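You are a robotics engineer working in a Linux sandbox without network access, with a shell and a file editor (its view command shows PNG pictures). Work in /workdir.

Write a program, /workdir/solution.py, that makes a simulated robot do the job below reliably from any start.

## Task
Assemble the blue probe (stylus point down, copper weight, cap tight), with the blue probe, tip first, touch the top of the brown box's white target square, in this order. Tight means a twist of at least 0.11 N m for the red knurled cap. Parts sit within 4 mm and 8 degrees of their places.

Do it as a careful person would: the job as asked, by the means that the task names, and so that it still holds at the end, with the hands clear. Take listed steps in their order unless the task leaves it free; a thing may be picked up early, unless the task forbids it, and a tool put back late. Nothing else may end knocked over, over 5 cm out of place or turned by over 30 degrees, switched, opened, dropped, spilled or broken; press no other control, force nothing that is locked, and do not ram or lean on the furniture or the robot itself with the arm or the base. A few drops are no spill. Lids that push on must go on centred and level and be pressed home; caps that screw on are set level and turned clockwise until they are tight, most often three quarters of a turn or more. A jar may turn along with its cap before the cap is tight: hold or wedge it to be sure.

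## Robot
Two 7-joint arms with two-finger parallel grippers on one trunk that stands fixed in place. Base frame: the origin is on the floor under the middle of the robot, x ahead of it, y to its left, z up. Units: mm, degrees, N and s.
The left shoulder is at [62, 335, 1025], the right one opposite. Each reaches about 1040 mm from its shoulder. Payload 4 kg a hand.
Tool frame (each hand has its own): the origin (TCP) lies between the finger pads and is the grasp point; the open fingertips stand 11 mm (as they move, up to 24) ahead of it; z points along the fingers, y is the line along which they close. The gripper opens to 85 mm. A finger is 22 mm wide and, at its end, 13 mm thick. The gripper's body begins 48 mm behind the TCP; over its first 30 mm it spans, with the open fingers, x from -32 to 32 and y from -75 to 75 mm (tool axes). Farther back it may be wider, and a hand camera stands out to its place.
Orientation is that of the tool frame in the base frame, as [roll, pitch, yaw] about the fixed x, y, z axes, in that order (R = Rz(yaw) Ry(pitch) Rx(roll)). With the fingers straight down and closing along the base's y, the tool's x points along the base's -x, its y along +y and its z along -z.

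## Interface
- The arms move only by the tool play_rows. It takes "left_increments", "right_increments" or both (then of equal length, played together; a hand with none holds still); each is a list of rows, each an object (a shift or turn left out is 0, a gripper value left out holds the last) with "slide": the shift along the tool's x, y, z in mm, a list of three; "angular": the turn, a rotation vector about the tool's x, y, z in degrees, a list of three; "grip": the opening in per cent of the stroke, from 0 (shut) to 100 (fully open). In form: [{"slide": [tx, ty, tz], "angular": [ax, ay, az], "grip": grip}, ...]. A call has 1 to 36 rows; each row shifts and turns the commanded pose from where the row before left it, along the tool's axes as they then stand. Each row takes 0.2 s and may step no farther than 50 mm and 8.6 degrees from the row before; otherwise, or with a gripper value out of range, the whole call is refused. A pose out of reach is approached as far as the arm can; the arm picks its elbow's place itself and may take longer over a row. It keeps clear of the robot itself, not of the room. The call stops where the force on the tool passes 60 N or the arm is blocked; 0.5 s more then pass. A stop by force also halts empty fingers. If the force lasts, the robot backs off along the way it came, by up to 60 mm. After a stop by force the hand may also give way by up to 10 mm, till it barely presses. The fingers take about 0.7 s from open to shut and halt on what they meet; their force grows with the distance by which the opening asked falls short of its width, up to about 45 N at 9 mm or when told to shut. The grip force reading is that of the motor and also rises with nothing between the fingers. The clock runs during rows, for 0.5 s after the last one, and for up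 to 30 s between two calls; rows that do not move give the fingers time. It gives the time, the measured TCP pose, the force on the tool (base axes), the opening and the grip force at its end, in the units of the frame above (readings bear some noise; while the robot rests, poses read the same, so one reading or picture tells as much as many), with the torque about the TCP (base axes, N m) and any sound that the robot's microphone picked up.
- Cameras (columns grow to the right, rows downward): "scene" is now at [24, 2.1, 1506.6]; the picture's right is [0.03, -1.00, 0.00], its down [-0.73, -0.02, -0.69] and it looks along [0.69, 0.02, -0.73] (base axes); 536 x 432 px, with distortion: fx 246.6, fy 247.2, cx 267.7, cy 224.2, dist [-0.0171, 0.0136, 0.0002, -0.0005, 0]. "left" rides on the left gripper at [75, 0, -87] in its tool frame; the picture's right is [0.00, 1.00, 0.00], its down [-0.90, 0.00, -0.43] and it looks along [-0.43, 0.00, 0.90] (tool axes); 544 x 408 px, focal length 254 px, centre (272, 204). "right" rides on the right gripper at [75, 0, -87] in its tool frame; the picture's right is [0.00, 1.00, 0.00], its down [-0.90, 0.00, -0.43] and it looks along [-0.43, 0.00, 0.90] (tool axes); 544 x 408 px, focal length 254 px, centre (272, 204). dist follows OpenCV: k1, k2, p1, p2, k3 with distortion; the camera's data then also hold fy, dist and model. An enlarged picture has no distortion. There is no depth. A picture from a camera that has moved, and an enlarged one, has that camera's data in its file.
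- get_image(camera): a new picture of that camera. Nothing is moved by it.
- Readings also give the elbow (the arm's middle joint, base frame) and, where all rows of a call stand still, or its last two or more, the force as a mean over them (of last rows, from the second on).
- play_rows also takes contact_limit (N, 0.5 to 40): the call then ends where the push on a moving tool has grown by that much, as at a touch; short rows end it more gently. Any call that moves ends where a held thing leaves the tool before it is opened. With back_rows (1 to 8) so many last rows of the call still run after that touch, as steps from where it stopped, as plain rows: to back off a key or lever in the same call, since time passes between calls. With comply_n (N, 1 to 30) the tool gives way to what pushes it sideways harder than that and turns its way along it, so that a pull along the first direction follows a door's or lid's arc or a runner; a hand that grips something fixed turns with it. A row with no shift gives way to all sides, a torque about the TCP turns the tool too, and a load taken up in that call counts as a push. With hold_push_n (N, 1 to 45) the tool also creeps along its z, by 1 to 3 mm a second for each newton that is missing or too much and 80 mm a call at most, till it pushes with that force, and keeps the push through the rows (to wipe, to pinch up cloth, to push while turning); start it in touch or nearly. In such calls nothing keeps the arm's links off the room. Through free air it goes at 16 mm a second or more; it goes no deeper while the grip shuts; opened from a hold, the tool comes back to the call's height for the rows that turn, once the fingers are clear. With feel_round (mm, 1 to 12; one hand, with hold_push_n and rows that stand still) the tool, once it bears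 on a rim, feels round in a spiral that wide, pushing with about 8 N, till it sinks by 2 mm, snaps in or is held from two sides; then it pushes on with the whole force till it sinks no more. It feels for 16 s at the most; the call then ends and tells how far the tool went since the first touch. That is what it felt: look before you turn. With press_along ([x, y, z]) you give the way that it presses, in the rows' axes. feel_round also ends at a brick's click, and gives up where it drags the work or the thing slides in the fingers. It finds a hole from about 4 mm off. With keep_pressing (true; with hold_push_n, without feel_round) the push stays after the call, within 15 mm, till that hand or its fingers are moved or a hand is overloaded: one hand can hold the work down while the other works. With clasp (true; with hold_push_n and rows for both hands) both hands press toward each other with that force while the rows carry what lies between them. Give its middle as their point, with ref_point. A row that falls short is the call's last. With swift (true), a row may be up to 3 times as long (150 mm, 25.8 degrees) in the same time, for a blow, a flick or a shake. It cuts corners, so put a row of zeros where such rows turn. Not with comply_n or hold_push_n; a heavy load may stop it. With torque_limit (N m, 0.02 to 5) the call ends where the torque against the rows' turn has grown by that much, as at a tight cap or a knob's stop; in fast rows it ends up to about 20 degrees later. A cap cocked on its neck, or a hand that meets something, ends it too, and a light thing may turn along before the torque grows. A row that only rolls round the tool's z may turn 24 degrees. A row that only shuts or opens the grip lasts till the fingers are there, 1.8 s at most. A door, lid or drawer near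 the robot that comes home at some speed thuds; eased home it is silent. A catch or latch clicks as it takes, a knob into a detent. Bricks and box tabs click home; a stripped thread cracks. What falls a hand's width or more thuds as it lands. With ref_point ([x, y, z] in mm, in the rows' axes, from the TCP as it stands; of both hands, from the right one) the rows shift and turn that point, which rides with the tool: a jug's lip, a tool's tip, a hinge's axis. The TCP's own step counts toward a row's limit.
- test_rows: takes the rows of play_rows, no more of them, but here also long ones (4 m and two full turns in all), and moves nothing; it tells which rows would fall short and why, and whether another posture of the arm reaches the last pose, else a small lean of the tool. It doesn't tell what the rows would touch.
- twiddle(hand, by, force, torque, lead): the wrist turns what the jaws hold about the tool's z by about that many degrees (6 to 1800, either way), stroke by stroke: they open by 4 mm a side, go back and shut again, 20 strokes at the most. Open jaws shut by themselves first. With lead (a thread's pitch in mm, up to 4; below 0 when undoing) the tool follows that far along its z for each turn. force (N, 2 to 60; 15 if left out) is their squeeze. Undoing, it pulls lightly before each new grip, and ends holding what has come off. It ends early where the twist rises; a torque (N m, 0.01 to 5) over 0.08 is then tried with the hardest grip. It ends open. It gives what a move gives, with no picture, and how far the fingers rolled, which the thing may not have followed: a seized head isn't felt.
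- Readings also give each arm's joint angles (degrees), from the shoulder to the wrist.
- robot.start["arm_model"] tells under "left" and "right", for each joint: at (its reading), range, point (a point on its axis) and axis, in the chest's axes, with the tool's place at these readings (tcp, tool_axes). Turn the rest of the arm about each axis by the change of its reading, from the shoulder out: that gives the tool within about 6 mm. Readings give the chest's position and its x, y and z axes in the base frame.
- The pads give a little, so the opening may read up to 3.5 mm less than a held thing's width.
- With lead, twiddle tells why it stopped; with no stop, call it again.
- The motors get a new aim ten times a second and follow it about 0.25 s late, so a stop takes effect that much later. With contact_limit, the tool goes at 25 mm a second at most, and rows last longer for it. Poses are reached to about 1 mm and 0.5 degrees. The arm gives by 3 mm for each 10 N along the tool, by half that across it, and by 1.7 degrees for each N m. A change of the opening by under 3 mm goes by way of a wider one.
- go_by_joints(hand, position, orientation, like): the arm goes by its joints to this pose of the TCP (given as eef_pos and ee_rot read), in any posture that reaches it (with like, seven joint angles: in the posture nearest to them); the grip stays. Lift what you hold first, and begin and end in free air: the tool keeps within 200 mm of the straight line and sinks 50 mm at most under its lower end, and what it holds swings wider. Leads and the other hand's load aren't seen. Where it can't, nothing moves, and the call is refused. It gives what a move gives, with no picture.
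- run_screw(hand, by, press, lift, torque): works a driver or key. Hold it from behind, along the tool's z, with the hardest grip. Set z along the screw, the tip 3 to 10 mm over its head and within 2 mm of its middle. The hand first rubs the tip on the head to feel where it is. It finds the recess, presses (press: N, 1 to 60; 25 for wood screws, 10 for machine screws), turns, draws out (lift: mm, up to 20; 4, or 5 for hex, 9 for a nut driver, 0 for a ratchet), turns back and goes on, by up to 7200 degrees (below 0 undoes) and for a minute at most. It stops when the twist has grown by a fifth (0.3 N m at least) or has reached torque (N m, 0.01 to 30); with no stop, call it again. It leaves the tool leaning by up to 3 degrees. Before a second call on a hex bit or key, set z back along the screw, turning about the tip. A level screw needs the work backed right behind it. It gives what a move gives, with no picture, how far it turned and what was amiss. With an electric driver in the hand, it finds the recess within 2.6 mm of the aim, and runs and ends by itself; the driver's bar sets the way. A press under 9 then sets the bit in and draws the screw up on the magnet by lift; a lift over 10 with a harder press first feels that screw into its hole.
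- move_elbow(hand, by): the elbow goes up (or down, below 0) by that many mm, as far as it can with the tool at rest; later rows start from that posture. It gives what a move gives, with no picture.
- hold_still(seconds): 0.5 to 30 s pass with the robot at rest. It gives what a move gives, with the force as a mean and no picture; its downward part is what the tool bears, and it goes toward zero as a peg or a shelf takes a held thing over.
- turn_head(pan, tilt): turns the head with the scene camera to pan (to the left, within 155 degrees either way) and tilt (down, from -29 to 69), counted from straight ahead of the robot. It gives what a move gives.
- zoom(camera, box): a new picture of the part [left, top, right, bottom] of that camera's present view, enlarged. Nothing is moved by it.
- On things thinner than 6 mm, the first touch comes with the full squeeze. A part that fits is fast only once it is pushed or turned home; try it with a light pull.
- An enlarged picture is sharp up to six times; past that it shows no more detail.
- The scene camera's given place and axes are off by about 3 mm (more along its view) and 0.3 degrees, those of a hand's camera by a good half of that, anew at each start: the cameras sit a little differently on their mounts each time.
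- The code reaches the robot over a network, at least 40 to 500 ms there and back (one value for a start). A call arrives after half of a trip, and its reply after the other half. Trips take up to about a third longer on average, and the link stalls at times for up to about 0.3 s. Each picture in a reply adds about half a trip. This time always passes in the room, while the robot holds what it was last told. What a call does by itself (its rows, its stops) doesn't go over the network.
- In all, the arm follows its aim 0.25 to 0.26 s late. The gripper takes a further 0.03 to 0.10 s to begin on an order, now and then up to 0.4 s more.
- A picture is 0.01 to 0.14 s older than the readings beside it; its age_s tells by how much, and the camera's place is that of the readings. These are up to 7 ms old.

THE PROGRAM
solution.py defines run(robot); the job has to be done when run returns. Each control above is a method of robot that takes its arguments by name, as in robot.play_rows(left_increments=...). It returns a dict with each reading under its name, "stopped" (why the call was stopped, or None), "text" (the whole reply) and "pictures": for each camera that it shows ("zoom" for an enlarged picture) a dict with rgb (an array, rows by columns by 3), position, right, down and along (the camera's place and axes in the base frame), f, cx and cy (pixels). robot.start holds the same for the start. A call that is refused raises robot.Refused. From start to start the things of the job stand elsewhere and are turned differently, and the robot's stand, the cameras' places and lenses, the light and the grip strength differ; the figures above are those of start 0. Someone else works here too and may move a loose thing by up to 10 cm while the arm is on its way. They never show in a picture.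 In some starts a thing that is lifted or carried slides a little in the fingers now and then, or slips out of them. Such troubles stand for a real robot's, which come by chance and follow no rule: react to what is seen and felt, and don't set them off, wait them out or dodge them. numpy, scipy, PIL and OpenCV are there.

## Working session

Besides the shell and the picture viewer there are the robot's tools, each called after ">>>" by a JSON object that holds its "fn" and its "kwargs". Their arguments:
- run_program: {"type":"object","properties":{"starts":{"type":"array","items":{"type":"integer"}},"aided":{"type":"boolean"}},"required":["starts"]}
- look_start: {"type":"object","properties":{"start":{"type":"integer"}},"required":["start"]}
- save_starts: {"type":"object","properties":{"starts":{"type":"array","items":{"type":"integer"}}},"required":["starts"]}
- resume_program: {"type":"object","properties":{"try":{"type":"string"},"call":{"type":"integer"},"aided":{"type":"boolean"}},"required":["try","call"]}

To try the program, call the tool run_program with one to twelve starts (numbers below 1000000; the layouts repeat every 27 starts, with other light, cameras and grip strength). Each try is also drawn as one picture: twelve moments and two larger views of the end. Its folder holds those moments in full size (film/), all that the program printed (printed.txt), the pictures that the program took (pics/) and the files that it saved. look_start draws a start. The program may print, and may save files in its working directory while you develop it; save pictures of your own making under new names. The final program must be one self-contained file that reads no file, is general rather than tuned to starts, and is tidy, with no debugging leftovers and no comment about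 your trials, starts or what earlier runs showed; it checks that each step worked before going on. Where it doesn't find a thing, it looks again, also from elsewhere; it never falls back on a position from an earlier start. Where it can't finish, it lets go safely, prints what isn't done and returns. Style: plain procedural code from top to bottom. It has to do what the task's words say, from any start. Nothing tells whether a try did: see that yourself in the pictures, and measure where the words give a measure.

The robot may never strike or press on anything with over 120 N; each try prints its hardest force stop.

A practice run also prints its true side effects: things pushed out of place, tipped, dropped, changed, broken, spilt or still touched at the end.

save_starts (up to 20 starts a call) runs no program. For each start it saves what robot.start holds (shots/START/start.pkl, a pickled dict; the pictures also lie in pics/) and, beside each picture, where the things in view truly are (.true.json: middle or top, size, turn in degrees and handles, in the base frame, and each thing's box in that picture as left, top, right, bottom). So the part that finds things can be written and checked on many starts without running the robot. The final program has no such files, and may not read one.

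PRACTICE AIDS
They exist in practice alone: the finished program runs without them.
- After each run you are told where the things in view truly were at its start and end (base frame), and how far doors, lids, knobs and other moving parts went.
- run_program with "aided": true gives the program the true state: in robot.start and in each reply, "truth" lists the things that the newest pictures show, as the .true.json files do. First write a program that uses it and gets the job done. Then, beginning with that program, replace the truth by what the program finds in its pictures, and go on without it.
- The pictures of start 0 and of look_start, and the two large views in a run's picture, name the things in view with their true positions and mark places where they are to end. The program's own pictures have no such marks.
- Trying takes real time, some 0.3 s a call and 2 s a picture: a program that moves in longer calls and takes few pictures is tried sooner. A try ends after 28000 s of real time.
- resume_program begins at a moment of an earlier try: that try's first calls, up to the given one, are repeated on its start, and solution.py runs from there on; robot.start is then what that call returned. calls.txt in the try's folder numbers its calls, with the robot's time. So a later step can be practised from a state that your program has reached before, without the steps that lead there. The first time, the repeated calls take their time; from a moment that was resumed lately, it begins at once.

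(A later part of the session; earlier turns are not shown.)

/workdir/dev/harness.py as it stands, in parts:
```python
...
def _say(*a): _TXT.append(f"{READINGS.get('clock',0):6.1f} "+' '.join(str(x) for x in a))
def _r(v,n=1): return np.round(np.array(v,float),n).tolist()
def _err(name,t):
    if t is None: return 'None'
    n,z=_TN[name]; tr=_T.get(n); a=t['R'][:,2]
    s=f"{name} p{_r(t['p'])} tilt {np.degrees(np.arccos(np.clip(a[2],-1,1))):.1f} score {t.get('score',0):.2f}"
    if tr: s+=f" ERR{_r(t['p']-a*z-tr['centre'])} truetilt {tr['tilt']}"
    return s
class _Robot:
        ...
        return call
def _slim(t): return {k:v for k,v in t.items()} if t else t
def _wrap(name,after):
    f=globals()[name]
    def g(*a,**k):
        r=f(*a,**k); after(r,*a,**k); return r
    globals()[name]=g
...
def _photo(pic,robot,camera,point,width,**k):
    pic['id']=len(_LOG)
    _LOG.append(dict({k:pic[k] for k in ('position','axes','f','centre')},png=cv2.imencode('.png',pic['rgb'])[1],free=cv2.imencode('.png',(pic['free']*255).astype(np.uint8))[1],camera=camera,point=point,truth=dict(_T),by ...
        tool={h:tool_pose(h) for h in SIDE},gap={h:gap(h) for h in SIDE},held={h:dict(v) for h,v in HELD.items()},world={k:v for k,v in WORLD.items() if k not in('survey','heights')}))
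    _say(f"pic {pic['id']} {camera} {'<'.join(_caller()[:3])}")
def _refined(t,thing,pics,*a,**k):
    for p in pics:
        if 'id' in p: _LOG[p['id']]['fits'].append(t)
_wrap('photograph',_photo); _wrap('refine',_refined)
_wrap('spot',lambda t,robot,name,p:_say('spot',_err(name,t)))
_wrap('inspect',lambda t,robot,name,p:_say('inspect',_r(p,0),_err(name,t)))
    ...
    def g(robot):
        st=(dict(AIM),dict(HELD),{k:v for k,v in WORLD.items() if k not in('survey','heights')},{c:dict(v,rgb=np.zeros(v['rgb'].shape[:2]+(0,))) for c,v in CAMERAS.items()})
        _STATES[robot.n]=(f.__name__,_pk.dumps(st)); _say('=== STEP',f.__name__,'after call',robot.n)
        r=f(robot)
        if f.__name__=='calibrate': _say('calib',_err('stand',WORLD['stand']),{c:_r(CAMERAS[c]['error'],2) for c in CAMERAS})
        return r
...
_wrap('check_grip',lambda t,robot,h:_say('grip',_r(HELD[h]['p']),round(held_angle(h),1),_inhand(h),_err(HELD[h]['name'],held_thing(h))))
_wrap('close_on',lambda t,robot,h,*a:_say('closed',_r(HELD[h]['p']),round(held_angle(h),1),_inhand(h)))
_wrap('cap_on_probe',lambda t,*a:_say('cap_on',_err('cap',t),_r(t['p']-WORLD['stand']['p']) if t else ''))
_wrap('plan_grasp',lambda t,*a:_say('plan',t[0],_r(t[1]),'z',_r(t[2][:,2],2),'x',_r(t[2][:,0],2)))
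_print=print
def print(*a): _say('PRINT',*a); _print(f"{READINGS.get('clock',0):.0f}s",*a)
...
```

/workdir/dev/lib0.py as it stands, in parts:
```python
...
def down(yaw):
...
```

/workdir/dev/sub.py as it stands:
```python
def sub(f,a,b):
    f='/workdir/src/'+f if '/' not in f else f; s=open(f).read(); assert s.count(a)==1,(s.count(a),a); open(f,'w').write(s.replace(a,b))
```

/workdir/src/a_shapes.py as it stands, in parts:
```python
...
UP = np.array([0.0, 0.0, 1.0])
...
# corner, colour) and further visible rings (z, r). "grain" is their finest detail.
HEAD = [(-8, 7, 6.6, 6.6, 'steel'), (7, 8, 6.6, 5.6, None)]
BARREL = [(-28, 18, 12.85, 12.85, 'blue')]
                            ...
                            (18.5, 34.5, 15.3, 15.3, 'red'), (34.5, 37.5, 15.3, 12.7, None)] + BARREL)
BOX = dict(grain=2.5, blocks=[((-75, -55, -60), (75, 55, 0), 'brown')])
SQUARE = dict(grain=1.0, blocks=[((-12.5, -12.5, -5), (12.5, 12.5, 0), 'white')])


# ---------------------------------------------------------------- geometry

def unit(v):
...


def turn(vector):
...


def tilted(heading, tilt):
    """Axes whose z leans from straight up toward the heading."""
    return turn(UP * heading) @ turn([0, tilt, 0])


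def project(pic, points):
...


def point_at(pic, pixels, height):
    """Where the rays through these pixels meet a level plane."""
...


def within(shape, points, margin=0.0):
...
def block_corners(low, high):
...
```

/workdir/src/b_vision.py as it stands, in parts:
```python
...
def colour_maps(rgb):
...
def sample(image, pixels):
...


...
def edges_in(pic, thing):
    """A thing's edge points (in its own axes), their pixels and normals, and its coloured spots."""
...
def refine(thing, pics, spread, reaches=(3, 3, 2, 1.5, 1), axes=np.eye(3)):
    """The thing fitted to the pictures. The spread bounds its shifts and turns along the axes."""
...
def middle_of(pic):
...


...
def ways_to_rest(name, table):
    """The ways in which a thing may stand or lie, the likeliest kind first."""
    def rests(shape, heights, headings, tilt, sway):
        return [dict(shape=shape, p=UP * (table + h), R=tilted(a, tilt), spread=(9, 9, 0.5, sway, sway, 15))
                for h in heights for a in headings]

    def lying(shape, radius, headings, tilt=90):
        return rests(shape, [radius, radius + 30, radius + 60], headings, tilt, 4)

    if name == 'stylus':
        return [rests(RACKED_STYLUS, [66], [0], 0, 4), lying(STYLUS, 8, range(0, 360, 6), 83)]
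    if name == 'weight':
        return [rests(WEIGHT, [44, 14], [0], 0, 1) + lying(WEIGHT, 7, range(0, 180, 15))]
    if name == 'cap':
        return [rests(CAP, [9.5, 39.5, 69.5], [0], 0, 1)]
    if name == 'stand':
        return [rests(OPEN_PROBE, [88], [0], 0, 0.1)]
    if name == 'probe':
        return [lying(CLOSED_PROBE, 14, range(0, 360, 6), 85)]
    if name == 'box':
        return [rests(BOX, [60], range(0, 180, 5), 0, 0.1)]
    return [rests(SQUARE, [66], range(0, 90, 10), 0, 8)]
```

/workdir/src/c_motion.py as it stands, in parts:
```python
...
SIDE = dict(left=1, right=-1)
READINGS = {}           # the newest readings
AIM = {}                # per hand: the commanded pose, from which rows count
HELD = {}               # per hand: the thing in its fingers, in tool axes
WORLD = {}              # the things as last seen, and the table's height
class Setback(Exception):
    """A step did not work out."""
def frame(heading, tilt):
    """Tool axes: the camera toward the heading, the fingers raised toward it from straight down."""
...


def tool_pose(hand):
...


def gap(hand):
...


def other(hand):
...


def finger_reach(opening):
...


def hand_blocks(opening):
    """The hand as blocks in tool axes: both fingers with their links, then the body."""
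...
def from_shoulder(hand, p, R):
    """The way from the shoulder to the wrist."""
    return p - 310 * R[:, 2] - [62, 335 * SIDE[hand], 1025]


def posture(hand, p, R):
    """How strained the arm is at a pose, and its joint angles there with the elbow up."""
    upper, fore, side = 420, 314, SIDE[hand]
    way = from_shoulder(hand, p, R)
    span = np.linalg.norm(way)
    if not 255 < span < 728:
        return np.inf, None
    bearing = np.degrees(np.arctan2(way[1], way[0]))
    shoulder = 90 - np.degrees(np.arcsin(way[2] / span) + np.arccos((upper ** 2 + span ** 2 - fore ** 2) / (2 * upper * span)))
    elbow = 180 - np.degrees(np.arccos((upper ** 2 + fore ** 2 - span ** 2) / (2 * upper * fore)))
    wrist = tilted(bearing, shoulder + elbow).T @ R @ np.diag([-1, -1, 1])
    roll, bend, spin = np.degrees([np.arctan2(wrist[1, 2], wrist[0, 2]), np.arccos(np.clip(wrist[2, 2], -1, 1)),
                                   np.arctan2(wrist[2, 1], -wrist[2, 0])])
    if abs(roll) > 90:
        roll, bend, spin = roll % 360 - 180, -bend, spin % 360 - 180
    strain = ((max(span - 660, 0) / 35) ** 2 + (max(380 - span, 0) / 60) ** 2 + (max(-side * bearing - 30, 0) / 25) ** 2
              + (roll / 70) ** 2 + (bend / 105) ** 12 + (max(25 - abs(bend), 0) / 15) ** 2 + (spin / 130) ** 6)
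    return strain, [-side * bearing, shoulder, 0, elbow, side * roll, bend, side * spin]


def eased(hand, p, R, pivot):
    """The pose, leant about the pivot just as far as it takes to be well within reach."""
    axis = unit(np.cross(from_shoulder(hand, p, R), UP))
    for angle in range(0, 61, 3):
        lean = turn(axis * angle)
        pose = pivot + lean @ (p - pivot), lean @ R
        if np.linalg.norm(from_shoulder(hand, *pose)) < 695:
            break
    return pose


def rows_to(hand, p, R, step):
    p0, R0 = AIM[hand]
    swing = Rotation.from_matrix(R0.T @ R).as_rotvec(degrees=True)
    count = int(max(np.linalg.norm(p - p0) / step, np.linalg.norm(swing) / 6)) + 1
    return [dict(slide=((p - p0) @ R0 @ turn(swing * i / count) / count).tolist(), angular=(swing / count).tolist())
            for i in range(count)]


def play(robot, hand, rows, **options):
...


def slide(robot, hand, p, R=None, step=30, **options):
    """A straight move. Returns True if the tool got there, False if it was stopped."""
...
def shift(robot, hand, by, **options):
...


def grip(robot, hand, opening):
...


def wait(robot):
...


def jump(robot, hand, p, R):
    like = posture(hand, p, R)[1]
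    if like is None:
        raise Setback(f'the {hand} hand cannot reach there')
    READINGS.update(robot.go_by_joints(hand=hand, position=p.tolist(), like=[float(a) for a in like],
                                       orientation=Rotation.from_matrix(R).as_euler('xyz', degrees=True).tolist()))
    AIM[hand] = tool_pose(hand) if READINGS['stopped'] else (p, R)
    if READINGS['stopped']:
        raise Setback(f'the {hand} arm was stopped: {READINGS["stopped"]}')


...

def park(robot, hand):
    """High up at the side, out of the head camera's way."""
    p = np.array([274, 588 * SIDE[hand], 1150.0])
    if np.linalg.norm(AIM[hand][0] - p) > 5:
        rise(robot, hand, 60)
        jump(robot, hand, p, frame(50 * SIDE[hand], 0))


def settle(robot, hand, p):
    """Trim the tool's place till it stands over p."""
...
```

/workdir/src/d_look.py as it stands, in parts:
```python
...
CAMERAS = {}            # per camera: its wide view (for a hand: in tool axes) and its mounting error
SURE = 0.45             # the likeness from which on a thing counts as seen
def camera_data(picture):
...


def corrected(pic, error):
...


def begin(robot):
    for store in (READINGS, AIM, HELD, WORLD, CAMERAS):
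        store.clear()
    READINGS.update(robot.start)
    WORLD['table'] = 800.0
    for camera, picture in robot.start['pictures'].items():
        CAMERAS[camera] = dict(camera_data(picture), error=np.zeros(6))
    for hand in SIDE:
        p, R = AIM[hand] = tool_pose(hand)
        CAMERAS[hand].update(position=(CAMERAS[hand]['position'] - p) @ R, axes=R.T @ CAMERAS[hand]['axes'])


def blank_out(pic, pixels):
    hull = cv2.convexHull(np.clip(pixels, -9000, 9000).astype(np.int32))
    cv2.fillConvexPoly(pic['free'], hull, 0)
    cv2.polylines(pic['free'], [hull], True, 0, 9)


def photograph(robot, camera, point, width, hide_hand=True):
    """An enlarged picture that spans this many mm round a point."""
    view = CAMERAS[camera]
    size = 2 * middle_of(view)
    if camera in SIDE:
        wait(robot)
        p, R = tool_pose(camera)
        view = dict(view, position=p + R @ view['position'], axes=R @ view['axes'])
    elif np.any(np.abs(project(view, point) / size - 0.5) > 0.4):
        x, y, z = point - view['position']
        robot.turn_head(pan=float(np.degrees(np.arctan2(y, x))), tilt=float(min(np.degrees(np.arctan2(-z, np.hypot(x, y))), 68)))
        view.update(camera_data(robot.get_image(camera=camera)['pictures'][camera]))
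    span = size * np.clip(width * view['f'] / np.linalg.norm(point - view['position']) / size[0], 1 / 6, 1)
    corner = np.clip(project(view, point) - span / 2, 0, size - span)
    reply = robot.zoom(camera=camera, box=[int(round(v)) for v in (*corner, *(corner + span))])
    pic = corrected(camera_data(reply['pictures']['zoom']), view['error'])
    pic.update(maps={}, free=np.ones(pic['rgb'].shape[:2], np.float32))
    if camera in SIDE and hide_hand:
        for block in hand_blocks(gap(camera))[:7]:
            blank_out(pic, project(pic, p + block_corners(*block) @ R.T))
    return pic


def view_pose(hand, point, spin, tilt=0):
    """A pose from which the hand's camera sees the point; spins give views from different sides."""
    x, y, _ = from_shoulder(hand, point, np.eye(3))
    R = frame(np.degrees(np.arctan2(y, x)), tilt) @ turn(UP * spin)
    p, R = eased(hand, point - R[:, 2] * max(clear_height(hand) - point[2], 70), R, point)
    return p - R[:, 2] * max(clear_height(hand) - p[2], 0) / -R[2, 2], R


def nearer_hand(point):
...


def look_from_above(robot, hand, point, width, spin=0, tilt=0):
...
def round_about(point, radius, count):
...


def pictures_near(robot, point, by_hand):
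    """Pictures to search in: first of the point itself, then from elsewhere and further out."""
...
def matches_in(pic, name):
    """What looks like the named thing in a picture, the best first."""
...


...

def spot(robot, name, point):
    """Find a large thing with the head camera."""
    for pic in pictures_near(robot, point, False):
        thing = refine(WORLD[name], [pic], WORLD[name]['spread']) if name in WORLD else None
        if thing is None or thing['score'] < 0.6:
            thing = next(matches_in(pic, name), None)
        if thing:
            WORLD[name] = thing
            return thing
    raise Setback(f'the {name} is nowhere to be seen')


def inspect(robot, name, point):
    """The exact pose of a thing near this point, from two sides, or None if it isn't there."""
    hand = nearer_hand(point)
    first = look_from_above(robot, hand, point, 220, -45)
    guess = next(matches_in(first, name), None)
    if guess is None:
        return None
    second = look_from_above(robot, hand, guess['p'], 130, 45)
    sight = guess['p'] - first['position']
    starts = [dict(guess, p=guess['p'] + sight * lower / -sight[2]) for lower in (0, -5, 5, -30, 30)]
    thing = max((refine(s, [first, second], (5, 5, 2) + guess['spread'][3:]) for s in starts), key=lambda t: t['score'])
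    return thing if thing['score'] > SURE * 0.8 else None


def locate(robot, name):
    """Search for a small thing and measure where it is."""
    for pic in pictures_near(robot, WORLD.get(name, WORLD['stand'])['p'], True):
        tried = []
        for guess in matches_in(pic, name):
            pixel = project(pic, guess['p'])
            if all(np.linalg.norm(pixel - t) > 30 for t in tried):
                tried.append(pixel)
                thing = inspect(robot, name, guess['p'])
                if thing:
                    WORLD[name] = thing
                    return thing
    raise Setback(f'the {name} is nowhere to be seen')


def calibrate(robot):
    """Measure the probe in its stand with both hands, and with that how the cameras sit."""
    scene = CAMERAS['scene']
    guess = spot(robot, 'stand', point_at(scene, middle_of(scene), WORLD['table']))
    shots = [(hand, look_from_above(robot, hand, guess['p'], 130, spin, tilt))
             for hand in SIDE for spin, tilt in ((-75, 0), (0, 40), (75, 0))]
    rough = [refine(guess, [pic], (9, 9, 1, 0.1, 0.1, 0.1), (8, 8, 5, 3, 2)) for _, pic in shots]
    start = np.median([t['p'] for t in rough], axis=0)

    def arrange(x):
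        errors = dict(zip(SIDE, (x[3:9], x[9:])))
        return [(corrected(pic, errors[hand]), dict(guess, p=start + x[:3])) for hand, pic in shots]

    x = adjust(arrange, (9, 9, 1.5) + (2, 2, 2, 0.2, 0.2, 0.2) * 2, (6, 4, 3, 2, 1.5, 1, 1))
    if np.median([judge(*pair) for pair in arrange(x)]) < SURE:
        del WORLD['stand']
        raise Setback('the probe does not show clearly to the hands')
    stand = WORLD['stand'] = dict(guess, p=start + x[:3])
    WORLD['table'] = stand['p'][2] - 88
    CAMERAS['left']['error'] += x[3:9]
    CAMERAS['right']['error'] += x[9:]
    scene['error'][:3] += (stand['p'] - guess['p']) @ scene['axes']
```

View /workdir/pics/a.png

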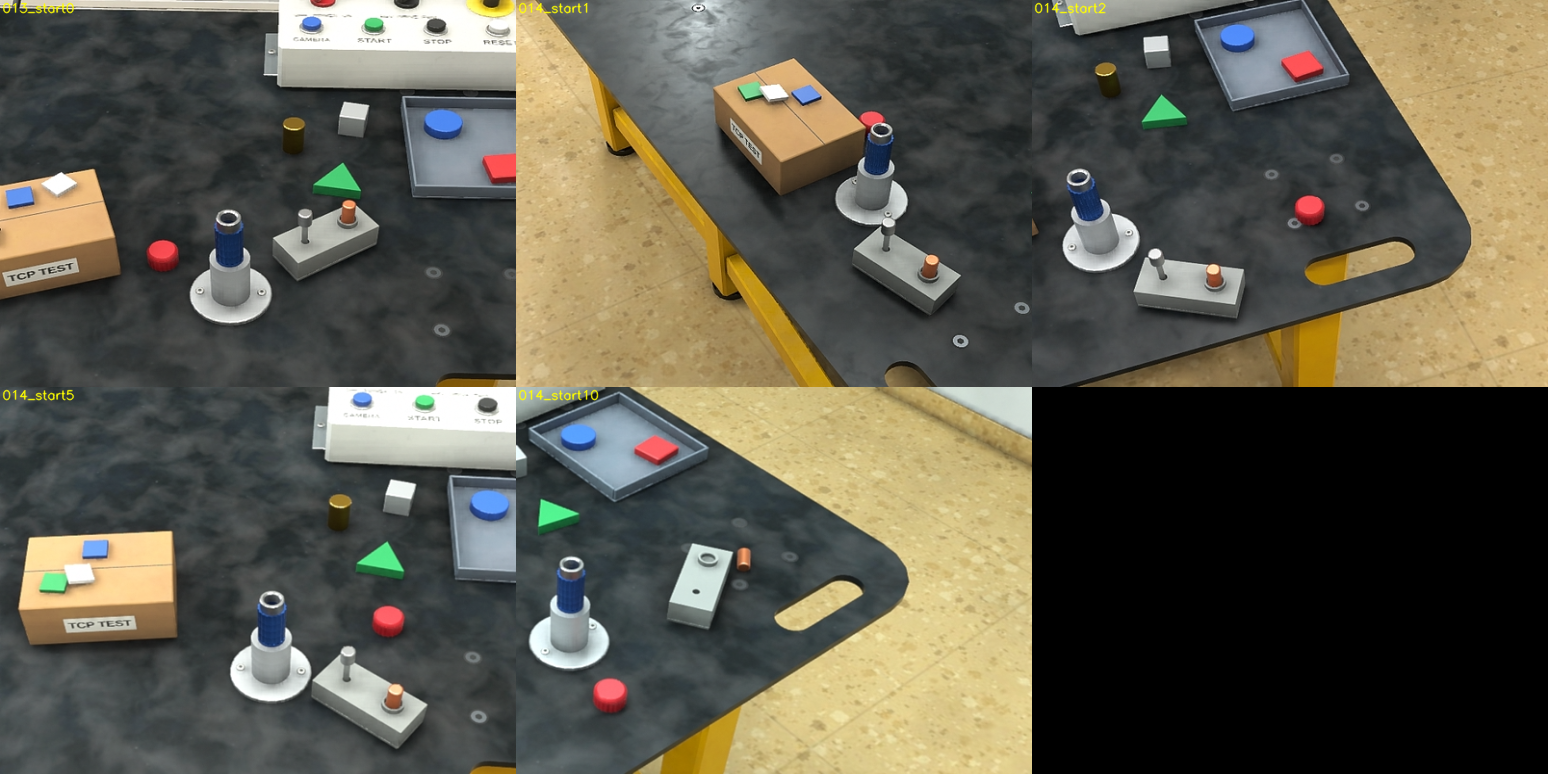

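```bash
cd /workdir && cp -r src /tmp/src_v1 && python - <<'E'
exec(open('/workdir/dev/sub.py').read())
s=open('src/a_shapes.py').read()
a=s.index("HEAD = ["); b=s.index("BOX = dict")
s=s[:a]+'''HEAD = [(-8, 7, 6.8, 6.8, 'steel'), (7, 8, 6.8, 5.9, None)]
BARREL = [(-28, 18, 12.85, 12.85, 'blue')]
STYLUS = dict(grain=0.8, rounds=[(-62, -55, 0.5, 2.5, None), (-55, -8, 2.5, 2.5, 'steel')] + HEAD)
RACKED_STYLUS = dict(grain=0.8, rounds=[(-36, -8, 2.5, 2.5, 'steel')] + HEAD)
WEIGHT = dict(grain=0.8, rounds=[(-14, -13, 5.9, 6.8, None), (-13, 13, 6.8, 6.8, 'copper'), (13, 14, 6.8, 5.9, None)])
CAP = dict(grain=1.0, rounds=[(-9.5, 6.3, 15.6, 15.6, 'red'), (6.3, 9.6, 15.6, 12.8, None)])
OPEN_PROBE = dict(grain=1.2, rings=[(29, 8.7)],
                  rounds=[(-88, -83, 39.8, 39.8, None), (-83, -28, 18.9, 18.9, 'steel'),
                          (18, 28.2, 11.2, 11.2, None), (28.2, 29, 11.2, 10.5, None)] + BARREL)
CLOSED_PROBE = dict(grain=1.0,
                    rounds=[(-78, -48, 2, 2.5, None), (-48, -28, 7, 9, None),
                            (18.5, 34.3, 15.6, 15.6, 'red'), (34.3, 37.6, 15.6, 12.8, None)] + BARREL)
'''+s[b:]
s=s.replace('''SQUARE = dict(grain=1.0, blocks=[((-12.5, -12.5, -5), (12.5, 12.5, 0), 'white')])
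''','''SQUARE = dict(grain=1.0, blocks=[((-12.5, -12.5, -5), (12.5, 12.5, 0), 'white')])

# Heights over the probe's origin: its mouth, and the cap's middle when set on and when tight.
MOUTH, CAP_SET, CAP_TIGHT = 29, 33, 28
''')
s=s.replace('''def tilted(heading, tilt):''','''def turn_between(R0, R1):
    return Rotation.from_matrix(R0.T @ R1).as_rotvec(degrees=True)


def tilted(heading, tilt):''')
open('src/a_shapes.py','w').write(s)

sub('b_vision.py',"return [rests(CAP, [9.5, 39.5, 69.5], [0], 0, 1)]","return [rests(CAP, [9.5, 39.5, 69.5, 121], [0], 0, 3)]")

# ---- motion
sub('c_motion.py','''    axis = unit(np.cross(from_shoulder(hand, p, R), UP))
    for angle in range(0, 61, 3):
        lean = turn(axis * angle)
        pose = pivot + lean @ (p - pivot), lean @ R
        if np.linalg.norm(from_shoulder(hand, *pose)) < 695:
            break''','''    way = from_shoulder(hand, p, R)
    axis = unit(np.cross(p - SHOULDERS[hand], UP)) * np.sign(np.linalg.norm(way) - 500)
    for angle in range(0, 61, 3):
        lean = turn(axis * angle)
        pose = pivot + lean @ (p - pivot), lean @ R
        if 320 < np.linalg.norm(from_shoulder(hand, *pose)) < 695:
            break''')
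sub('c_motion.py',"    return p - 310 * R[:, 2] - [62, 335 * SIDE[hand], 1025]","    return p - 310 * R[:, 2] - SHOULDERS[hand]")
sub('c_motion.py',"READINGS = {} ","SHOULDERS = dict(left=(62, 335, 1025), right=(62, -335, 1025))\nREADINGS = {} ")
sub('c_motion.py',"    swing = Rotation.from_matrix(R0.T @ R).as_rotvec(degrees=True)\n","    swing = turn_between(R0, R)\n")
s=open('src/c_motion.py').read()
a=s.index("def jump(")
s=s[:a]+'''def press_down(robot, hand, force, **options):
    """Bear straight down with this force for a second."""
    R = AIM[hand][1]
    play(robot, hand, [dict(slide=[0, 0, 0])] * 5, hold_push_n=force, press_along=(-UP @ R).tolist(), **options)
    AIM[hand] = tool_pose(hand)[0], R


def clear_height(hand, R):
    """The tool's height from which on the hand and its load pass over everything."""
    points = [block_corners(*block) for block in hand_blocks(0)]
    if hand in HELD:
        points.append(HELD[hand]['p'] + HELD[hand]['R'][:, 2] * lower_end(HELD[hand]))
    return WORLD['table'] + 150 - (np.vstack(points) @ R[2]).min()


def lower_end(thing):
    return thing['shape']['rounds'][0][0]


def above(hand, p, R, extra=0):
    over = np.array([p[0], p[1], max(p[2], clear_height(hand, R) + extra)])
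    return eased(hand, over, R, over)


def glide(robot, hand, p, R, **options):
    if np.allclose(AIM[hand][0], p) and np.allclose(AIM[hand][1], R):
        return
    if not slide(robot, hand, p, R, **options):
        raise Setback(f'the {hand} hand was stopped: {READINGS["stopped"] or "out of reach"}')


def rise(robot, hand, extra=0):
    p, R = AIM[hand]
    if p[2] < clear_height(hand, R) + extra - 3:
        glide(robot, hand, *above(hand, p, R, extra))


def jump(robot, hand, p, R, halvings=2):
    """Go by the joints, in several hops if the arm finds no way in one."""
    like = posture(hand, p, R)[1]
    if like is None:
        raise Setback(f'the {hand} hand cannot reach there')
    try:
        READINGS.update(robot.go_by_joints(hand=hand, position=p.tolist(), like=[float(a) for a in like],
                                           orientation=Rotation.from_matrix(R).as_euler('xyz', degrees=True).tolist()))
    except robot.Refused:
        if not halvings:
            raise
        p0, R0 = AIM[hand]
        jump(robot, hand, *above(hand, (p0 + p) / 2, R0 @ turn(turn_between(R0, R) / 2), 60), halvings - 1)
        jump(robot, hand, p, R, halvings - 1)
    AIM[hand] = tool_pose(hand) if READINGS['stopped'] else (p, R)
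    if READINGS['stopped']:
        raise Setback(f'the {hand} arm was stopped: {READINGS["stopped"]}')


def go_over(robot, hand, p, R):
    """Up, across, and down to the clear height above a pose."""
    rise(robot, hand)
    goal = above(hand, p, R)
    like = posture(hand, *goal)[1]
    rows = rows_to(hand, *goal, 30)
    if (like is None or len(rows) > 36 or np.abs(np.subtract(like, READINGS[hand + '_joint angles'])).max() > 110
            or 'would fall short' in robot.test_rows(**{hand + '_increments': rows})['text']):
        rise(robot, hand, 60)
        jump(robot, hand, *above(hand, p, R, 60))
    glide(robot, hand, *goal)


'''+s[s.index("def park("):]
open('src/c_motion.py','w').write(s)

# ---- looking
sub('d_look.py','''    pic = corrected(camera_data(reply['pictures']['zoom']), view['error'])
''','''    pic = camera_data(reply['pictures']['zoom'])
    if camera in SIDE:
        pic.update(position=view['position'], axes=view['axes'])
    pic = corrected(pic, view['error'])
''')
sub('d_look.py','''    p, R = eased(hand, point - R[:, 2] * max(clear_height(hand) - point[2], 70), R, point)
    return p - R[:, 2] * max(clear_height(hand) - p[2], 0) / -R[2, 2], R''','''    p, R = eased(hand, point - R[:, 2] * max(clear_height(hand, R) - point[2], 70), R, point)
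    return p - R[:, 2] * max(clear_height(hand, R) - p[2], 0) / -R[2, 2], R''')
s=open('src/d_look.py').read()
a=s.index("def inspect("); b=s.index("def locate(")
s=s[:a]+'''def triangulate(guess, first, second):
    """A thing found in the first picture, fitted to both; the first alone leaves its height open."""
    sight = guess['p'] - first['position']
    starts = [dict(guess, p=guess['p'] + sight * lower / -sight[2]) for lower in (0, -5, 5, -12, 12, -30, 30, -60, 60)]
    return max((refine(s, [first, second], (5, 5, 2) + guess['spread'][3:]) for s in starts), key=lambda t: t['score'])


def inspect(robot, name, point):
    """The exact pose of a thing near this point, seen from two sides, or None if it isn't there."""
    hand, guess, first = nearer_hand(point), None, None
    for spin in (-45, 45, -120, 120):
        pic = look_from_above(robot, hand, guess['p'] if guess else point, 150 if guess else 220, spin)
        thing = guess and triangulate(guess, first, pic)
        if thing and thing['score'] > SURE * 0.8:
            return dict(thing, views=[first, pic])
        found = next(matches_in(pic, name), None)
        if found:
            guess, first = found, pic
        elif spin > 0 and not guess:
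            break
    return None


'''+s[b:]
s=s.replace("guess['p'], 130, spin, tilt))","guess['p'], 160, spin, tilt))").replace("(2, 2, 2, 0.2, 0.2, 0.2) * 2","(2.5, 2.5, 2.5, 0.2, 0.2, 0.2) * 2")
open('src/d_look.py','w').write(s)
E
cat > src/e_handle.py <<'E'


# ---------------------------------------------------------------- choosing poses

# Per part: its width, how far down its axis the pads reach, how far ahead of the TCP
# its axis passes, and the angles between fingers and axis at which it can be handled.
GRIPS = dict(stylus=dict(shape=STYLUS, width=14, down_to=-3, ahead=17.5, angles=range(20, 101, 10)),
             weight=dict(shape=WEIGHT, width=14, down_to=-2, ahead=17.5, angles=range(20, 101, 10)),
             cap=dict(shape=CAP, width=31, down_to=-5, ahead=12, angles=range(0, 101, 10)),
             probe=dict(shape=CLOSED_PROBE, width=26, down_to=-9, ahead=12, angles=[85]))
CELL, FIELD = 2.0, 500  # the height maps' mesh, and how far they reach round the stand


def bare_table(pic):
    """The pixels that show the dark table, or the brown floor and box."""
    rgb = cv2.blur(pic['rgb'], (3, 3)).astype(np.float32)
    brightness = rgb.max(axis=2)
    dark = (brightness < 1.9 * np.percentile(brightness, 20)) & (rgb.min(axis=2) > 0.55 * brightness - 5)
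    brown = cv2.blur(colour_maps(pic['rgb'])['brown'], (9, 9)) > 0.3
    brown = cv2.morphologyEx(brown.astype(np.float32), cv2.MORPH_OPEN, np.ones((45, 45)))
    return cv2.morphologyEx(np.maximum(dark, brown), cv2.MORPH_CLOSE, np.ones((5, 5)))


def map_heights(target=None):
    """Height maps of what the hands must miss, each with a price for every point that dips in."""
    table, stand, box = WORLD['table'], WORLD['stand']['p'], WORLD['box']
    steps = np.arange(-FIELD, FIELD, CELL)
    ground = np.dstack([*np.meshgrid(stand[0] + steps, stand[1] + steps), np.full((len(steps),) * 2, table)])
    radius = np.linalg.norm((ground - stand)[..., :2], axis=-1)
    known = np.select([radius < 16, radius < 20, within(BOX, (ground + UP * 30 - box['p']) @ box['R'])], [130, 60, 66])

    # Whatever else stands out from the table is taken to be as tall as the pictures allow.
    levels, pic = np.arange(4, 37, 8), WORLD['survey']
    clutter = 1 - bare_table(pic)
    solid = np.cumprod([sample(clutter, project(pic, ground + UP * h)) > 0.5 for h in levels], axis=0)
    for pic in target['views'] if target else ():
        empty = bare_table(pic) * pic['free']
        paint_over(empty, edges_in(pic, target)[1], 1)
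        solid *= [sample(empty, project(pic, ground + UP * h)) < 0.5 for h in levels]
    unknown = (solid * levels[:, None, None]).max(axis=0)

    def widened(heights, mm):
        kernel = cv2.getStructuringElement(cv2.MORPH_ELLIPSE, (2 * int(mm / CELL) + 1,) * 2)
        heights = cv2.dilate(heights.astype(np.float32), kernel)
        return table + heights + mm * (heights > 0)

    WORLD['heights'] = [(widened(known, 4), 3.0), (widened(known, 14), 0.03),
                        (widened(unknown, 2), 0.5), (widened(unknown, 6), 0.05)]


def hand_points(opening):
    points = []
    for low, high in hand_blocks(opening):
        mesh = 7 if high[2] > 0 else 14
        grid = np.meshgrid(*(np.linspace(a, b, int((b - a) / mesh) + 2) for a, b in zip(low, high)))
        points.append(np.column_stack([g.ravel() for g in grid]))
    return np.vstack(points)


def effort(hand, p, R, points):
    """How awkward a pose is for the arm, how crowded it is there, and whether it has failed before."""
    strain = posture(hand, p, R)[0]
    if strain < np.inf:
        points = p + points @ R.T
        cells = (points - WORLD['stand']['p'] + FIELD)[:, :2] / CELL + 0.5
        column, row = np.clip(cells, 0, 2 * FIELD / CELL - 1).astype(int).T
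        strain += sum(price * np.sum(points[:, 2] < heights[row, column]) for heights, price in WORLD['heights'])
        strain += sum(4 for h, q, Q in WORLD['failed'] if h == hand and np.linalg.norm(p - q) < 15 and np.trace(R.T @ Q) > 2.8)
    return strain


def upright_at(hand, goal, offset, angle, points):
    """The easiest pose that holds a part upright at the goal: (effort, p, R)."""
    poses = [(goal - R @ offset, R) for R in (frame(heading, angle) for heading in range(0, 360, 10))]
    return min(((effort(hand, p, R, points), p, R) for p, R in poses), key=lambda option: option[0])


def grip_offset(name, angle, ahead):
    """Where a part's origin lies in tool axes when it is gripped at this angle."""
    c, s = np.cos(np.radians(angle)), np.sin(np.radians(angle))
    pad_end = (finger_reach(GRIPS[name]['width']) - 4 - ahead) * c + 7 * s + 4
    return UP * ahead - np.array([s, 0, -c]) * (GRIPS[name]['down_to'] + pad_end)


def grasps(name, thing, angle):
    """The poses that grip a part at this angle, and how far the fingertips pass its axis in each."""
    width, axis = GRIPS[name]['width'], thing['R'][:, 2]
    upright = axis[2] > 0.95
    for x, y, z in [UP] if upright else [axis, -axis] if name == 'weight' else [axis]:
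        for spin in range(0, 360, 10):
            R = tilted(np.degrees(np.arctan2(y, x)), np.degrees(np.arccos(z))) @ frame(spin, angle)
            bite = finger_reach(width) - GRIPS[name]['ahead']
            if not upright:
                if R[2, 2] > -0.6:
                    continue
                # The fingertips must stay above what a lying part rests on.
                room = width / 2 - 1.5 - 7 * abs(R[2, 0]) - (width / 2 + 18) * abs(R[2, 1])
                bite = min(bite, (room - 4) / -R[2, 2] + 4)
            yield thing['p'] - R @ grip_offset(name, angle, finger_reach(width) - bite), R, bite


def plan_grasp(name, thing, goal):
    """The easiest way to take a part such that it can go upright to the goal: (hand, p, R, opening)."""
    width, options = GRIPS[name]['width'], []
    shapes = [(width + spare, hand_points(width + spare), price) for spare, price in ((18, 0), (8, 2))]
    for hand in SIDE:
        for angle in GRIPS[name]['angles']:
            later = upright_at(hand, goal, grip_offset(name, angle, GRIPS[name]['ahead']), angle, shapes[0][1])[0]
            for p, R, bite in grasps(name, thing, angle):
                cost = later + (angle / 45) ** 2 + max(5.5 - bite, 0) ** 3
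                options += [(cost + price + effort(hand, p, R, points), hand, p, R, opening) for opening, points, price in shapes]
    best = min(options, key=lambda option: option[0], default=[np.inf])
    if best[0] > 150:
        raise Setback(f'no hand can get at the {name}')
    return best[1:]


# ---------------------------------------------------------------- taking and placing

def in_tool_axes(hand, thing):
    p, R = tool_pose(hand)
    return dict(thing, p=(thing['p'] - p) @ R, R=R.T @ thing['R'])


def held_thing(hand):
    p, R = tool_pose(hand)
    return dict(HELD[hand], p=p + R @ HELD[hand]['p'], R=R @ HELD[hand]['R'])


def held_angle(hand):
    x, _, z = HELD[hand]['R'][:, 2]
    return np.degrees(np.arctan2(x, -z))


def still_held(hand):
    return hand in HELD and gap(hand) > GRIPS[HELD[hand]['name']]['width'] - 5


def insist_held(hand):
    if not still_held(hand):
        raise Setback(f'the {HELD[hand]["name"]} has left the fingers')


def approach(robot, hand, p, R):
    """Go over a pose to work at, and note it, so that it can be shunned if the work fails."""
    WORLD['trying'] = [(hand, p, R)]
    go_over(robot, hand, p, R)


def lower_to(robot, hand, p, R):
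    """Go down to a pose, giving up at a touch on the way."""
    if not slide(robot, hand, p, R, step=5, contact_limit=5):
        if np.linalg.norm(tool_pose(hand)[0] - p) > 3:
            raise Setback(f'the {hand} hand was stopped on its way down')
        shift(robot, hand, UP)


def close_on(robot, hand, name):
    grip(robot, hand, 0)
    if not -4.5 < gap(hand) - GRIPS[name]['width'] < 2.5:
        raise Setback(f'the fingers did not close on the {name}')


def pick_up(robot, name, thing, goal):
    """Take a part that has been located and is to go to the goal. Returns the hand that holds it."""
    map_heights(thing)
    hand, p, R, opening = plan_grasp(name, thing, goal)
    park(robot, other(hand))
    approach(robot, hand, p, R)
    grip(robot, hand, GRIPS[name]['width'] + 18)
    lower_to(robot, hand, p + UP * 30, R)
    now = refine(thing, [photograph(robot, hand, thing['p'], 110)], (2, 2, 0.3, 1, 1, 2))
    if now['score'] < SURE * 0.7 or np.linalg.norm(now['p'] - thing['p']) > 4:
        raise Setback(f'the {name} is no longer where it was')
    if opening < gap(hand) - 3:
        grip(robot, hand, opening)
    p = p + now['p'] - thing['p']
    lower_to(robot, hand, p, R)
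    settle(robot, hand, p)
    close_on(robot, hand, name)
    held = in_tool_axes(hand, now)
    x, _, z = held['R'][:, 2] * (np.sign(held['R'][0, 2]) if name == 'weight' else 1)
    HELD[hand] = dict(name=name, shape=GRIPS[name]['shape'], p=held['p'] * [1, 0, 1],
                      R=turn([0, np.degrees(np.arctan2(x, z)), 0]), opening=opening)
    HELD[hand]['came_from'] = now['p'], R @ HELD[hand]['R']
    glide(robot, hand, AIM[hand][0] + UP * (20 - lower_end(HELD[hand]) / 2), R, step=8)
    return hand


def check_grip(robot, hand):
    """Make sure that the part is still in the fingers, and measure how it sits there."""
    pic = photograph(robot, hand, held_thing(hand)['p'], 4.5 * GRIPS[HELD[hand]['name']]['width'], hide_hand=False)
    insist_held(hand)
    thing, R = held_thing(hand), tool_pose(hand)[1]
    fits = []
    for sunk, swung in [(s, a) for s in (0, 4, 8) for a in (0, -12, 12)]:
        start = dict(thing, p=thing['p'] - UP * sunk, R=turn(R[:, 1] * swung) @ thing['R'])
        fit = refine(start, [pic], (1, 0.4, 1, 0.5, 3, 0.5), (2, 2, 1.5, 1, 1), axes=R)
        fits.append(dict(fit, merit=fit['score'] - 0.02 * sunk - 0.008 * abs(swung)))
    best = max(fits, key=lambda fit: fit['merit'])
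    if best['score'] > SURE * 0.5:
        HELD[hand] = in_tool_axes(hand, best)


def pose_for(hand, place, axes):
    """The tool's pose that brings the held part to this place, with these axes."""
    R = axes @ turn([0, held_angle(hand) - 180, 0])
    return place - R @ HELD[hand]['p'], R


def carry_to(robot, hand, place, axes, hover):
    """Carry the held part till it hangs this far above a place. Returns the tool's place for it."""
    p, R = pose_for(hand, place, axes)
    approach(robot, hand, p, R)
    glide(robot, hand, p + UP * hover, R, step=10)
    check_grip(robot, hand)
    p, R = pose_for(hand, place, axes)
    glide(robot, hand, p + UP * hover, R, step=10)
    return p


def bring_over(robot, hand, goal, hover):
    """Carry the held part upright over the goal, from the side that suits the arm best."""
    rise(robot, hand)
    check_grip(robot, hand)
    R = upright_at(hand, goal, HELD[hand]['p'], held_angle(hand), hand_points(gap(hand) + 18))[2]
    return carry_to(robot, hand, goal, R @ turn([0, 180 - held_angle(hand), 0]), hover)


def lower_into(robot, hand, p, entry):
    """Lower the held part to the tool's place p; its last mm, so many as entry, are a close fit."""
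    name = HELD[hand]['name']
    slide(robot, hand, np.append(AIM[hand][0][:2], p[2] + entry + 3), step=5, contact_limit=4)
    insist_held(hand)
    if tool_pose(hand)[0][2] > p[2] + entry + 9:
        raise Setback(f'the {name} was stopped above its place')
    settle(robot, hand, p)
    shift(robot, hand, UP * (p[2] - AIM[hand][0][2]), step=1.5, contact_limit=3)
    insist_held(hand)
    if tool_pose(hand)[0][2] > p[2] + entry - 2.5:
        press_down(robot, hand, 5, feel_round=4)
        insist_held(hand)
    if tool_pose(hand)[0][2] > p[2] + entry - 2.5:
        raise Setback(f'the {name} does not go in')


def let_go(robot, hand):
    grip(robot, hand, HELD[hand]['opening'] if still_held(hand) else gap(hand) + 8)
    HELD.pop(hand, None)
    wait(robot)
    glide(robot, hand, AIM[hand][0] + UP * 35, AIM[hand][1], step=10)


def put_back(robot, hand):
    """Return the held part to where it was taken."""
    rise(robot, hand)
    check_grip(robot, hand)
    p = carry_to(robot, hand, *HELD[hand]['came_from'], 25 - lower_end(HELD[hand]) / 2)
    slide(robot, hand, p, step=4, contact_limit=4)
    let_go(robot, hand)


def clear_away(robot, hand):
    """Empty the hand without dropping anything, and park it."""
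    if still_held(hand):
        slide(robot, hand, np.append(AIM[hand][0][:2], WORLD['table']), step=5, contact_limit=4)
    elif hand in HELD:
        WORLD[HELD[hand]['name']] = dict(p=tool_pose(hand)[0])
        del HELD[hand]
    if hand in HELD or (READINGS[hand + '_finger_force'] > 8 and gap(hand) > 3):
        let_go(robot, hand)
    park(robot, hand)
E
python - <<'E'
exec(open('/workdir/dev/sub.py').read())
sub('d_look.py','''def blank_out(pic, pixels):
    hull = cv2.convexHull(np.clip(pixels, -9000, 9000).astype(np.int32))
    cv2.fillConvexPoly(pic['free'], hull, 0)
    cv2.polylines(pic['free'], [hull], True, 0, 9)''','''def paint_over(mask, pixels, value):
    hull = cv2.convexHull(np.clip(pixels, -9000, 9000).astype(np.int32))
    cv2.fillConvexPoly(mask, hull, value)
    cv2.polylines(mask, [hull], True, value, 9)''')
sub('d_look.py',"blank_out(pic, project(pic, p + block_corners(*block) @ R.T))","paint_over(pic['free'], project(pic, p + block_corners(*block) @ R.T), 0)")
sub('d_look.py',"    WORLD['table'] = 800.0\n","    WORLD.update(table=800.0, trying=[], failed=[])\n")
E
cat > src/f_job.py <<'E'


# ---------------------------------------------------------------- the job

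def uppermost_part(robot):
    """What shows in the barrel from straight above: the 'weight', the 'stylus', or None."""
    mouth = WORLD['stand']['p'] + UP * MOUTH
    hand = nearer_hand(mouth)
    park(robot, other(hand))
    R = view_pose(hand, mouth, 0, 25)[1]
    go_over(robot, hand, np.append((mouth - R @ CAMERAS[hand]['position'])[:2], clear_height(hand, R)), R)
    pic = photograph(robot, hand, mouth, 40)
    ring = project(pic, np.array([round_about(mouth - UP * 50, 4.6, 36)]))
    red, _, blue = sample(cv2.blur(pic['rgb'], (5, 5)), ring)[0].astype(float).T
    blueness = np.median((blue - red) / (blue + red + 10))
    return 'weight' if blueness < -0.2 else 'stylus' if blueness < 0.3 else None


def insert(robot, name, entry):
    """Drop the stylus or the weight into the barrel."""
    if uppermost_part(robot) == name:
        return
    spot(robot, 'box')
    goal = WORLD['stand']['p'] + UP * (MOUTH + 1.5 - GRIPS[name]['down_to'])
    hand = pick_up(robot, name, locate(robot, name), goal)
    lower_into(robot, hand, bring_over(robot, hand, goal, 10 - lower_end(HELD[hand])), entry)
    let_go(robot, hand)
    WORLD[name] = dict(p=goal)
    if uppermost_part(robot) != name:
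        raise Setback(f'the {name} does not show in the barrel')


def insert_stylus(robot):
    insert(robot, 'stylus', 4)


def insert_weight(robot):
    insert(robot, 'weight', 10)


def cap_height(cap):
    """How high the cap sits over the origin of the probe's stand, if it is level and on its axis."""
    if cap is None or cap['R'][2, 2] < np.cos(np.radians(7)):
        return np.inf
    x, y, z = cap['p'] - WORLD['stand']['p']
    return z if np.hypot(x, y) < 3 else np.inf


def cap_on_stand(robot):
    return inspect(robot, 'cap', WORLD['stand']['p'] + UP * CAP_SET)


def set_cap(robot, cap):
    goal = WORLD['stand']['p'] + UP * (CAP_SET - 1)
    hand = pick_up(robot, 'cap', cap, goal)
    lower_into(robot, hand, bring_over(robot, hand, goal, 20), 6.5)
    let_go(robot, hand)
    WORLD['cap'] = dict(p=goal)
    if cap_height(cap_on_stand(robot)) > CAP_SET + 2.5:
        raise Setback('the cap does not sit on its thread')


def plan_hands():
    """Which hand turns the cap, its pose above it, and the other hand's pose beside the barrel."""
    stand, points = WORLD['stand']['p'], hand_points(48)
    plans = []
    for hand in SIDE:
        over = upright_at(hand, stand + UP * CAP_SET, grip_offset('cap', 0, 12), 0, points)
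        beside = upright_at(other(hand), stand, grip_offset('probe', 85, 12), 85, points)
        plans.append((over[0] + beside[0], hand, over[1:], beside[1:]))
    return min(plans, key=lambda plan: plan[0])[1:]


def reach_round(robot, hand, p, R):
    approach(robot, hand, p, R)
    grip(robot, hand, 48)
    lower_to(robot, hand, p, R)
    settle(robot, hand, p)


def twist(robot, hand, by):
    """Turn the cap. Returns True once it has taken the tightening torque."""
    READINGS.update(robot.twiddle(hand=hand, by=by, force=25, torque=0.2 if by > 0 else 0.4, lead=float(np.copysign(1.5, by))))
    AIM[hand] = tool_pose(hand)
    return 'rose to the torque' in READINGS['text']


def tighten_cap(robot):
    """One hand holds the barrel while the other screws the cap down."""
    spot(robot, 'box')
    map_heights()
    turner, over, beside = plan_hands()
    holder = other(turner)
    reach_round(robot, holder, *beside)
    close_on(robot, holder, 'probe')
    reach_round(robot, turner, *over)
    if WORLD.pop('cap_cocked', False):
        twist(robot, turner, -360)
    tight = any(twist(robot, turner, 1080) for _ in range(4))
    let_go(robot, turner)
    park(robot, turner)
    grip(robot, holder, 48)
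    height = cap_height(cap_on_stand(robot))
    if not tight or height > (CAP_SET + CAP_TIGHT) / 2:
        WORLD['cap_cocked'] = tight
        raise Setback('the cap is not screwed home')


def close_probe(robot):
    spot(robot, 'box')
    cap = locate(robot, 'cap')
    if cap_height(cap) > CAP_SET + 2.5:
        set_cap(robot, cap)
    tighten_cap(robot)


def find_probe(robot):
    """The assembled probe: in its stand, or else wherever it lies."""
    cap = cap_on_stand(robot)
    if cap_height(cap) == np.inf:
        return locate(robot, 'probe')
    return dict(shape=CLOSED_PROBE, p=cap['p'] - UP * CAP_TIGHT, R=np.eye(3), views=cap['views'])


def check_tip_over(robot, hand, square):
    """Make sure, looking between the fingers, that the square lies under the probe's tip."""
    pic = photograph(robot, hand, square['p'], 90, hide_hand=False)
    insist_held(hand)
    probe = held_thing(hand)
    paint_over(pic['free'], edges_in(pic, probe)[1], 0)
    now = refine(square, [pic], (3, 3, 0.3, 1, 1, 3))
    tip = probe['p'] + probe['R'][:, 2] * lower_end(probe)
    if now['score'] < SURE * 0.6 or np.linalg.norm((tip - now['p'])[:2]) > 8:
        raise Setback('the white square is not under the tip')


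def touch_square(robot):
    probe = find_probe(robot)
    box = spot(robot, 'box')
    WORLD.setdefault('square', box)
    square = locate(robot, 'square')
    goal = square['p'] - UP * lower_end(probe)
    hand = pick_up(robot, 'probe', probe, goal)
    p = bring_over(robot, hand, goal, 8)
    check_tip_over(robot, hand, square)

    # The stylus slides some mm into the barrel before it bears on the weight and the cap.
    felt = not slide(robot, hand, p - UP * 18, step=2, contact_limit=3)
    insist_held(hand)
    if not felt or tool_pose(hand)[0][2] > p[2] + 2:
        raise Setback('the tip did not meet the square at its height')
    press_down(robot, hand, 3)
    check_tip_over(robot, hand, square)


def stow_probe(robot):
    home = WORLD['stand']['p']
    hand = next(iter(HELD), None)
    if hand is None:
        spot(robot, 'box')
        probe = find_probe(robot)
        if np.linalg.norm(probe['p'] - home) < 4:
            return
        hand = pick_up(robot, 'probe', probe, home)
    lower_into(robot, hand, bring_over(robot, hand, home, 60), 34)
    let_go(robot, hand)
    WORLD['probe'] = dict(p=home)
    if cap_height(cap_on_stand(robot)) > CAP_TIGHT + 3:
        raise Setback('the probe does not sit in its stand')


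STEPS = [(calibrate, 'find the probe'), (insert_stylus, 'put the stylus in'), (insert_weight, 'put the weight in'),
         (close_probe, 'screw the cap on'), (touch_square, 'touch the white square'), (stow_probe, 'put the probe back')]


def attempt(robot, step, *arguments):
    try:
        step(robot, *arguments)
    except (Setback, robot.Refused) as setback:
        print('Setback:', setback)
        WORLD['failed'] += WORLD['trying']
        return False
    finally:
        WORLD['trying'] = []
    return True


def withdraw(robot):
    """Set down what is still held, and get both hands clear, the upper one first."""
    for hand in sorted(SIDE, key=lambda h: -AIM[h][0][2]):
        if still_held(hand):
            attempt(robot, put_back, hand)
        attempt(robot, clear_away, hand)


def run(robot):
    begin(robot)
    for number, (step, _) in enumerate(STEPS):
        for _ in range(6):
            if attempt(robot, step):
                break
            withdraw(robot)
        else:
            print('Not done:', ', '.join(task for _, task in STEPS[number:]))
            return
    withdraw(robot)
    print('Done: the probe is assembled, has touched the white square and stands in its holder.')
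E
python - <<'E'
exec(open('/workdir/dev/sub.py').read())
sub('d_look.py','''def spot(robot, name, point):
    """Find a large thing with the head camera."""
    for pic in pictures_near(robot, point, False):''','''def last_place(name):
    """Where a thing was last seen; failing that, the stand or the middle of the head camera's view."""
    for known in (name, 'stand'):
        if known in WORLD:
            return WORLD[known]['p']
    return point_at(CAMERAS['scene'], middle_of(CAMERAS['scene']), WORLD['table'])


def spot(robot, name):
    """Find a large thing with the head camera."""
    for pic in pictures_near(robot, last_place(name), False):''')
sub('d_look.py',"WORLD.get(name, WORLD['stand'])['p'], True)","last_place(name), True)")
sub('d_look.py','''    scene = CAMERAS['scene']
    guess = spot(robot, 'stand', point_at(scene, middle_of(scene), WORLD['table']))''','''    scene = CAMERAS['scene']
    guess = spot(robot, 'stand')''')
H='/workdir/dev/harness.py'
sub(H,"_wrap('spot',lambda t,robot,name,p:","_wrap('spot',lambda t,robot,name:")
sub(H,"_wrap('close_on',lambda t,robot,h,*a:_say('closed',","_wrap('pick_up',lambda h,*a:_say('lifted',")
sub(H,"_wrap('cap_on_probe',lambda t,*a:_say('cap_on',_err('cap',t),_r(t['p']-WORLD['stand']['p']) if t else ''))","_wrap('cap_on_stand',lambda t,*a:_say('cap_on',_r(t['p']-WORLD['stand']['p']) if t else ''))\n_wrap('uppermost_part',lambda t,*a:_say('uppermost',t))")
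sub(H,"'x',_r(t[2][:,0],2)))","'x',_r(t[2][:,0],2),t[3]))")
s=open(H).read()
s=s.replace("def _slim(t): return {k:v for k,v in t.items()} if t else t","def _slim(t): return {k:v for k,v in t.items() if k!='views'} if isinstance(t,dict) else t")
s=s.replace("{k:v for k,v in WORLD.items() if k not in('survey','heights')}","{k:_slim(v) for k,v in WORLD.items() if k not in('survey','heights')}").replace("['fits'].append(t)","['fits'].append(_slim(t))")
open(H,'w').write(s)
E
./build.sh; grep -n "finger_force\|gap 2[45]" runs/013_start0/log.txt | head -3 | cut -c1-150; grep twid runs/014_start1/log.txt | cut -c100-260
```

```text
1276 solution.py
191: 315.0    #197 play r [602.0, 30.3, 891.6] [-179.0, -85.0, 48.0] F[-0.5, -0.5, 2.5] gap 25.3 j[18, 60, -1, 119, 30, -84, 1] 
237: 504.3    #245 play r [602.1, 30.5, 891.0] [179.0, -85.0, 51.0] F[-0.7, 0.2, -0.2] gap 25.8 j[18, 60, -1, 119, 30, -84, 1] 
239: 506.5    #246 play r [601.9, 28.8, 951.7] [179.0, -85.0, 51.0] F[-0.9, 1.4, -2.0] gap 25.8 j[18, 50, -1, 121, 31, -78, -2] 
54, -37, 47, 29, 84, 161] ['fingers rolled: 890.0', 'strokes: 6']
, -6, 48, 4, 80, 17] ['fingers rolled: 193.0', 'strokes: 4', 'stopped: the twist at the wrist rose to the torque asked for']
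```

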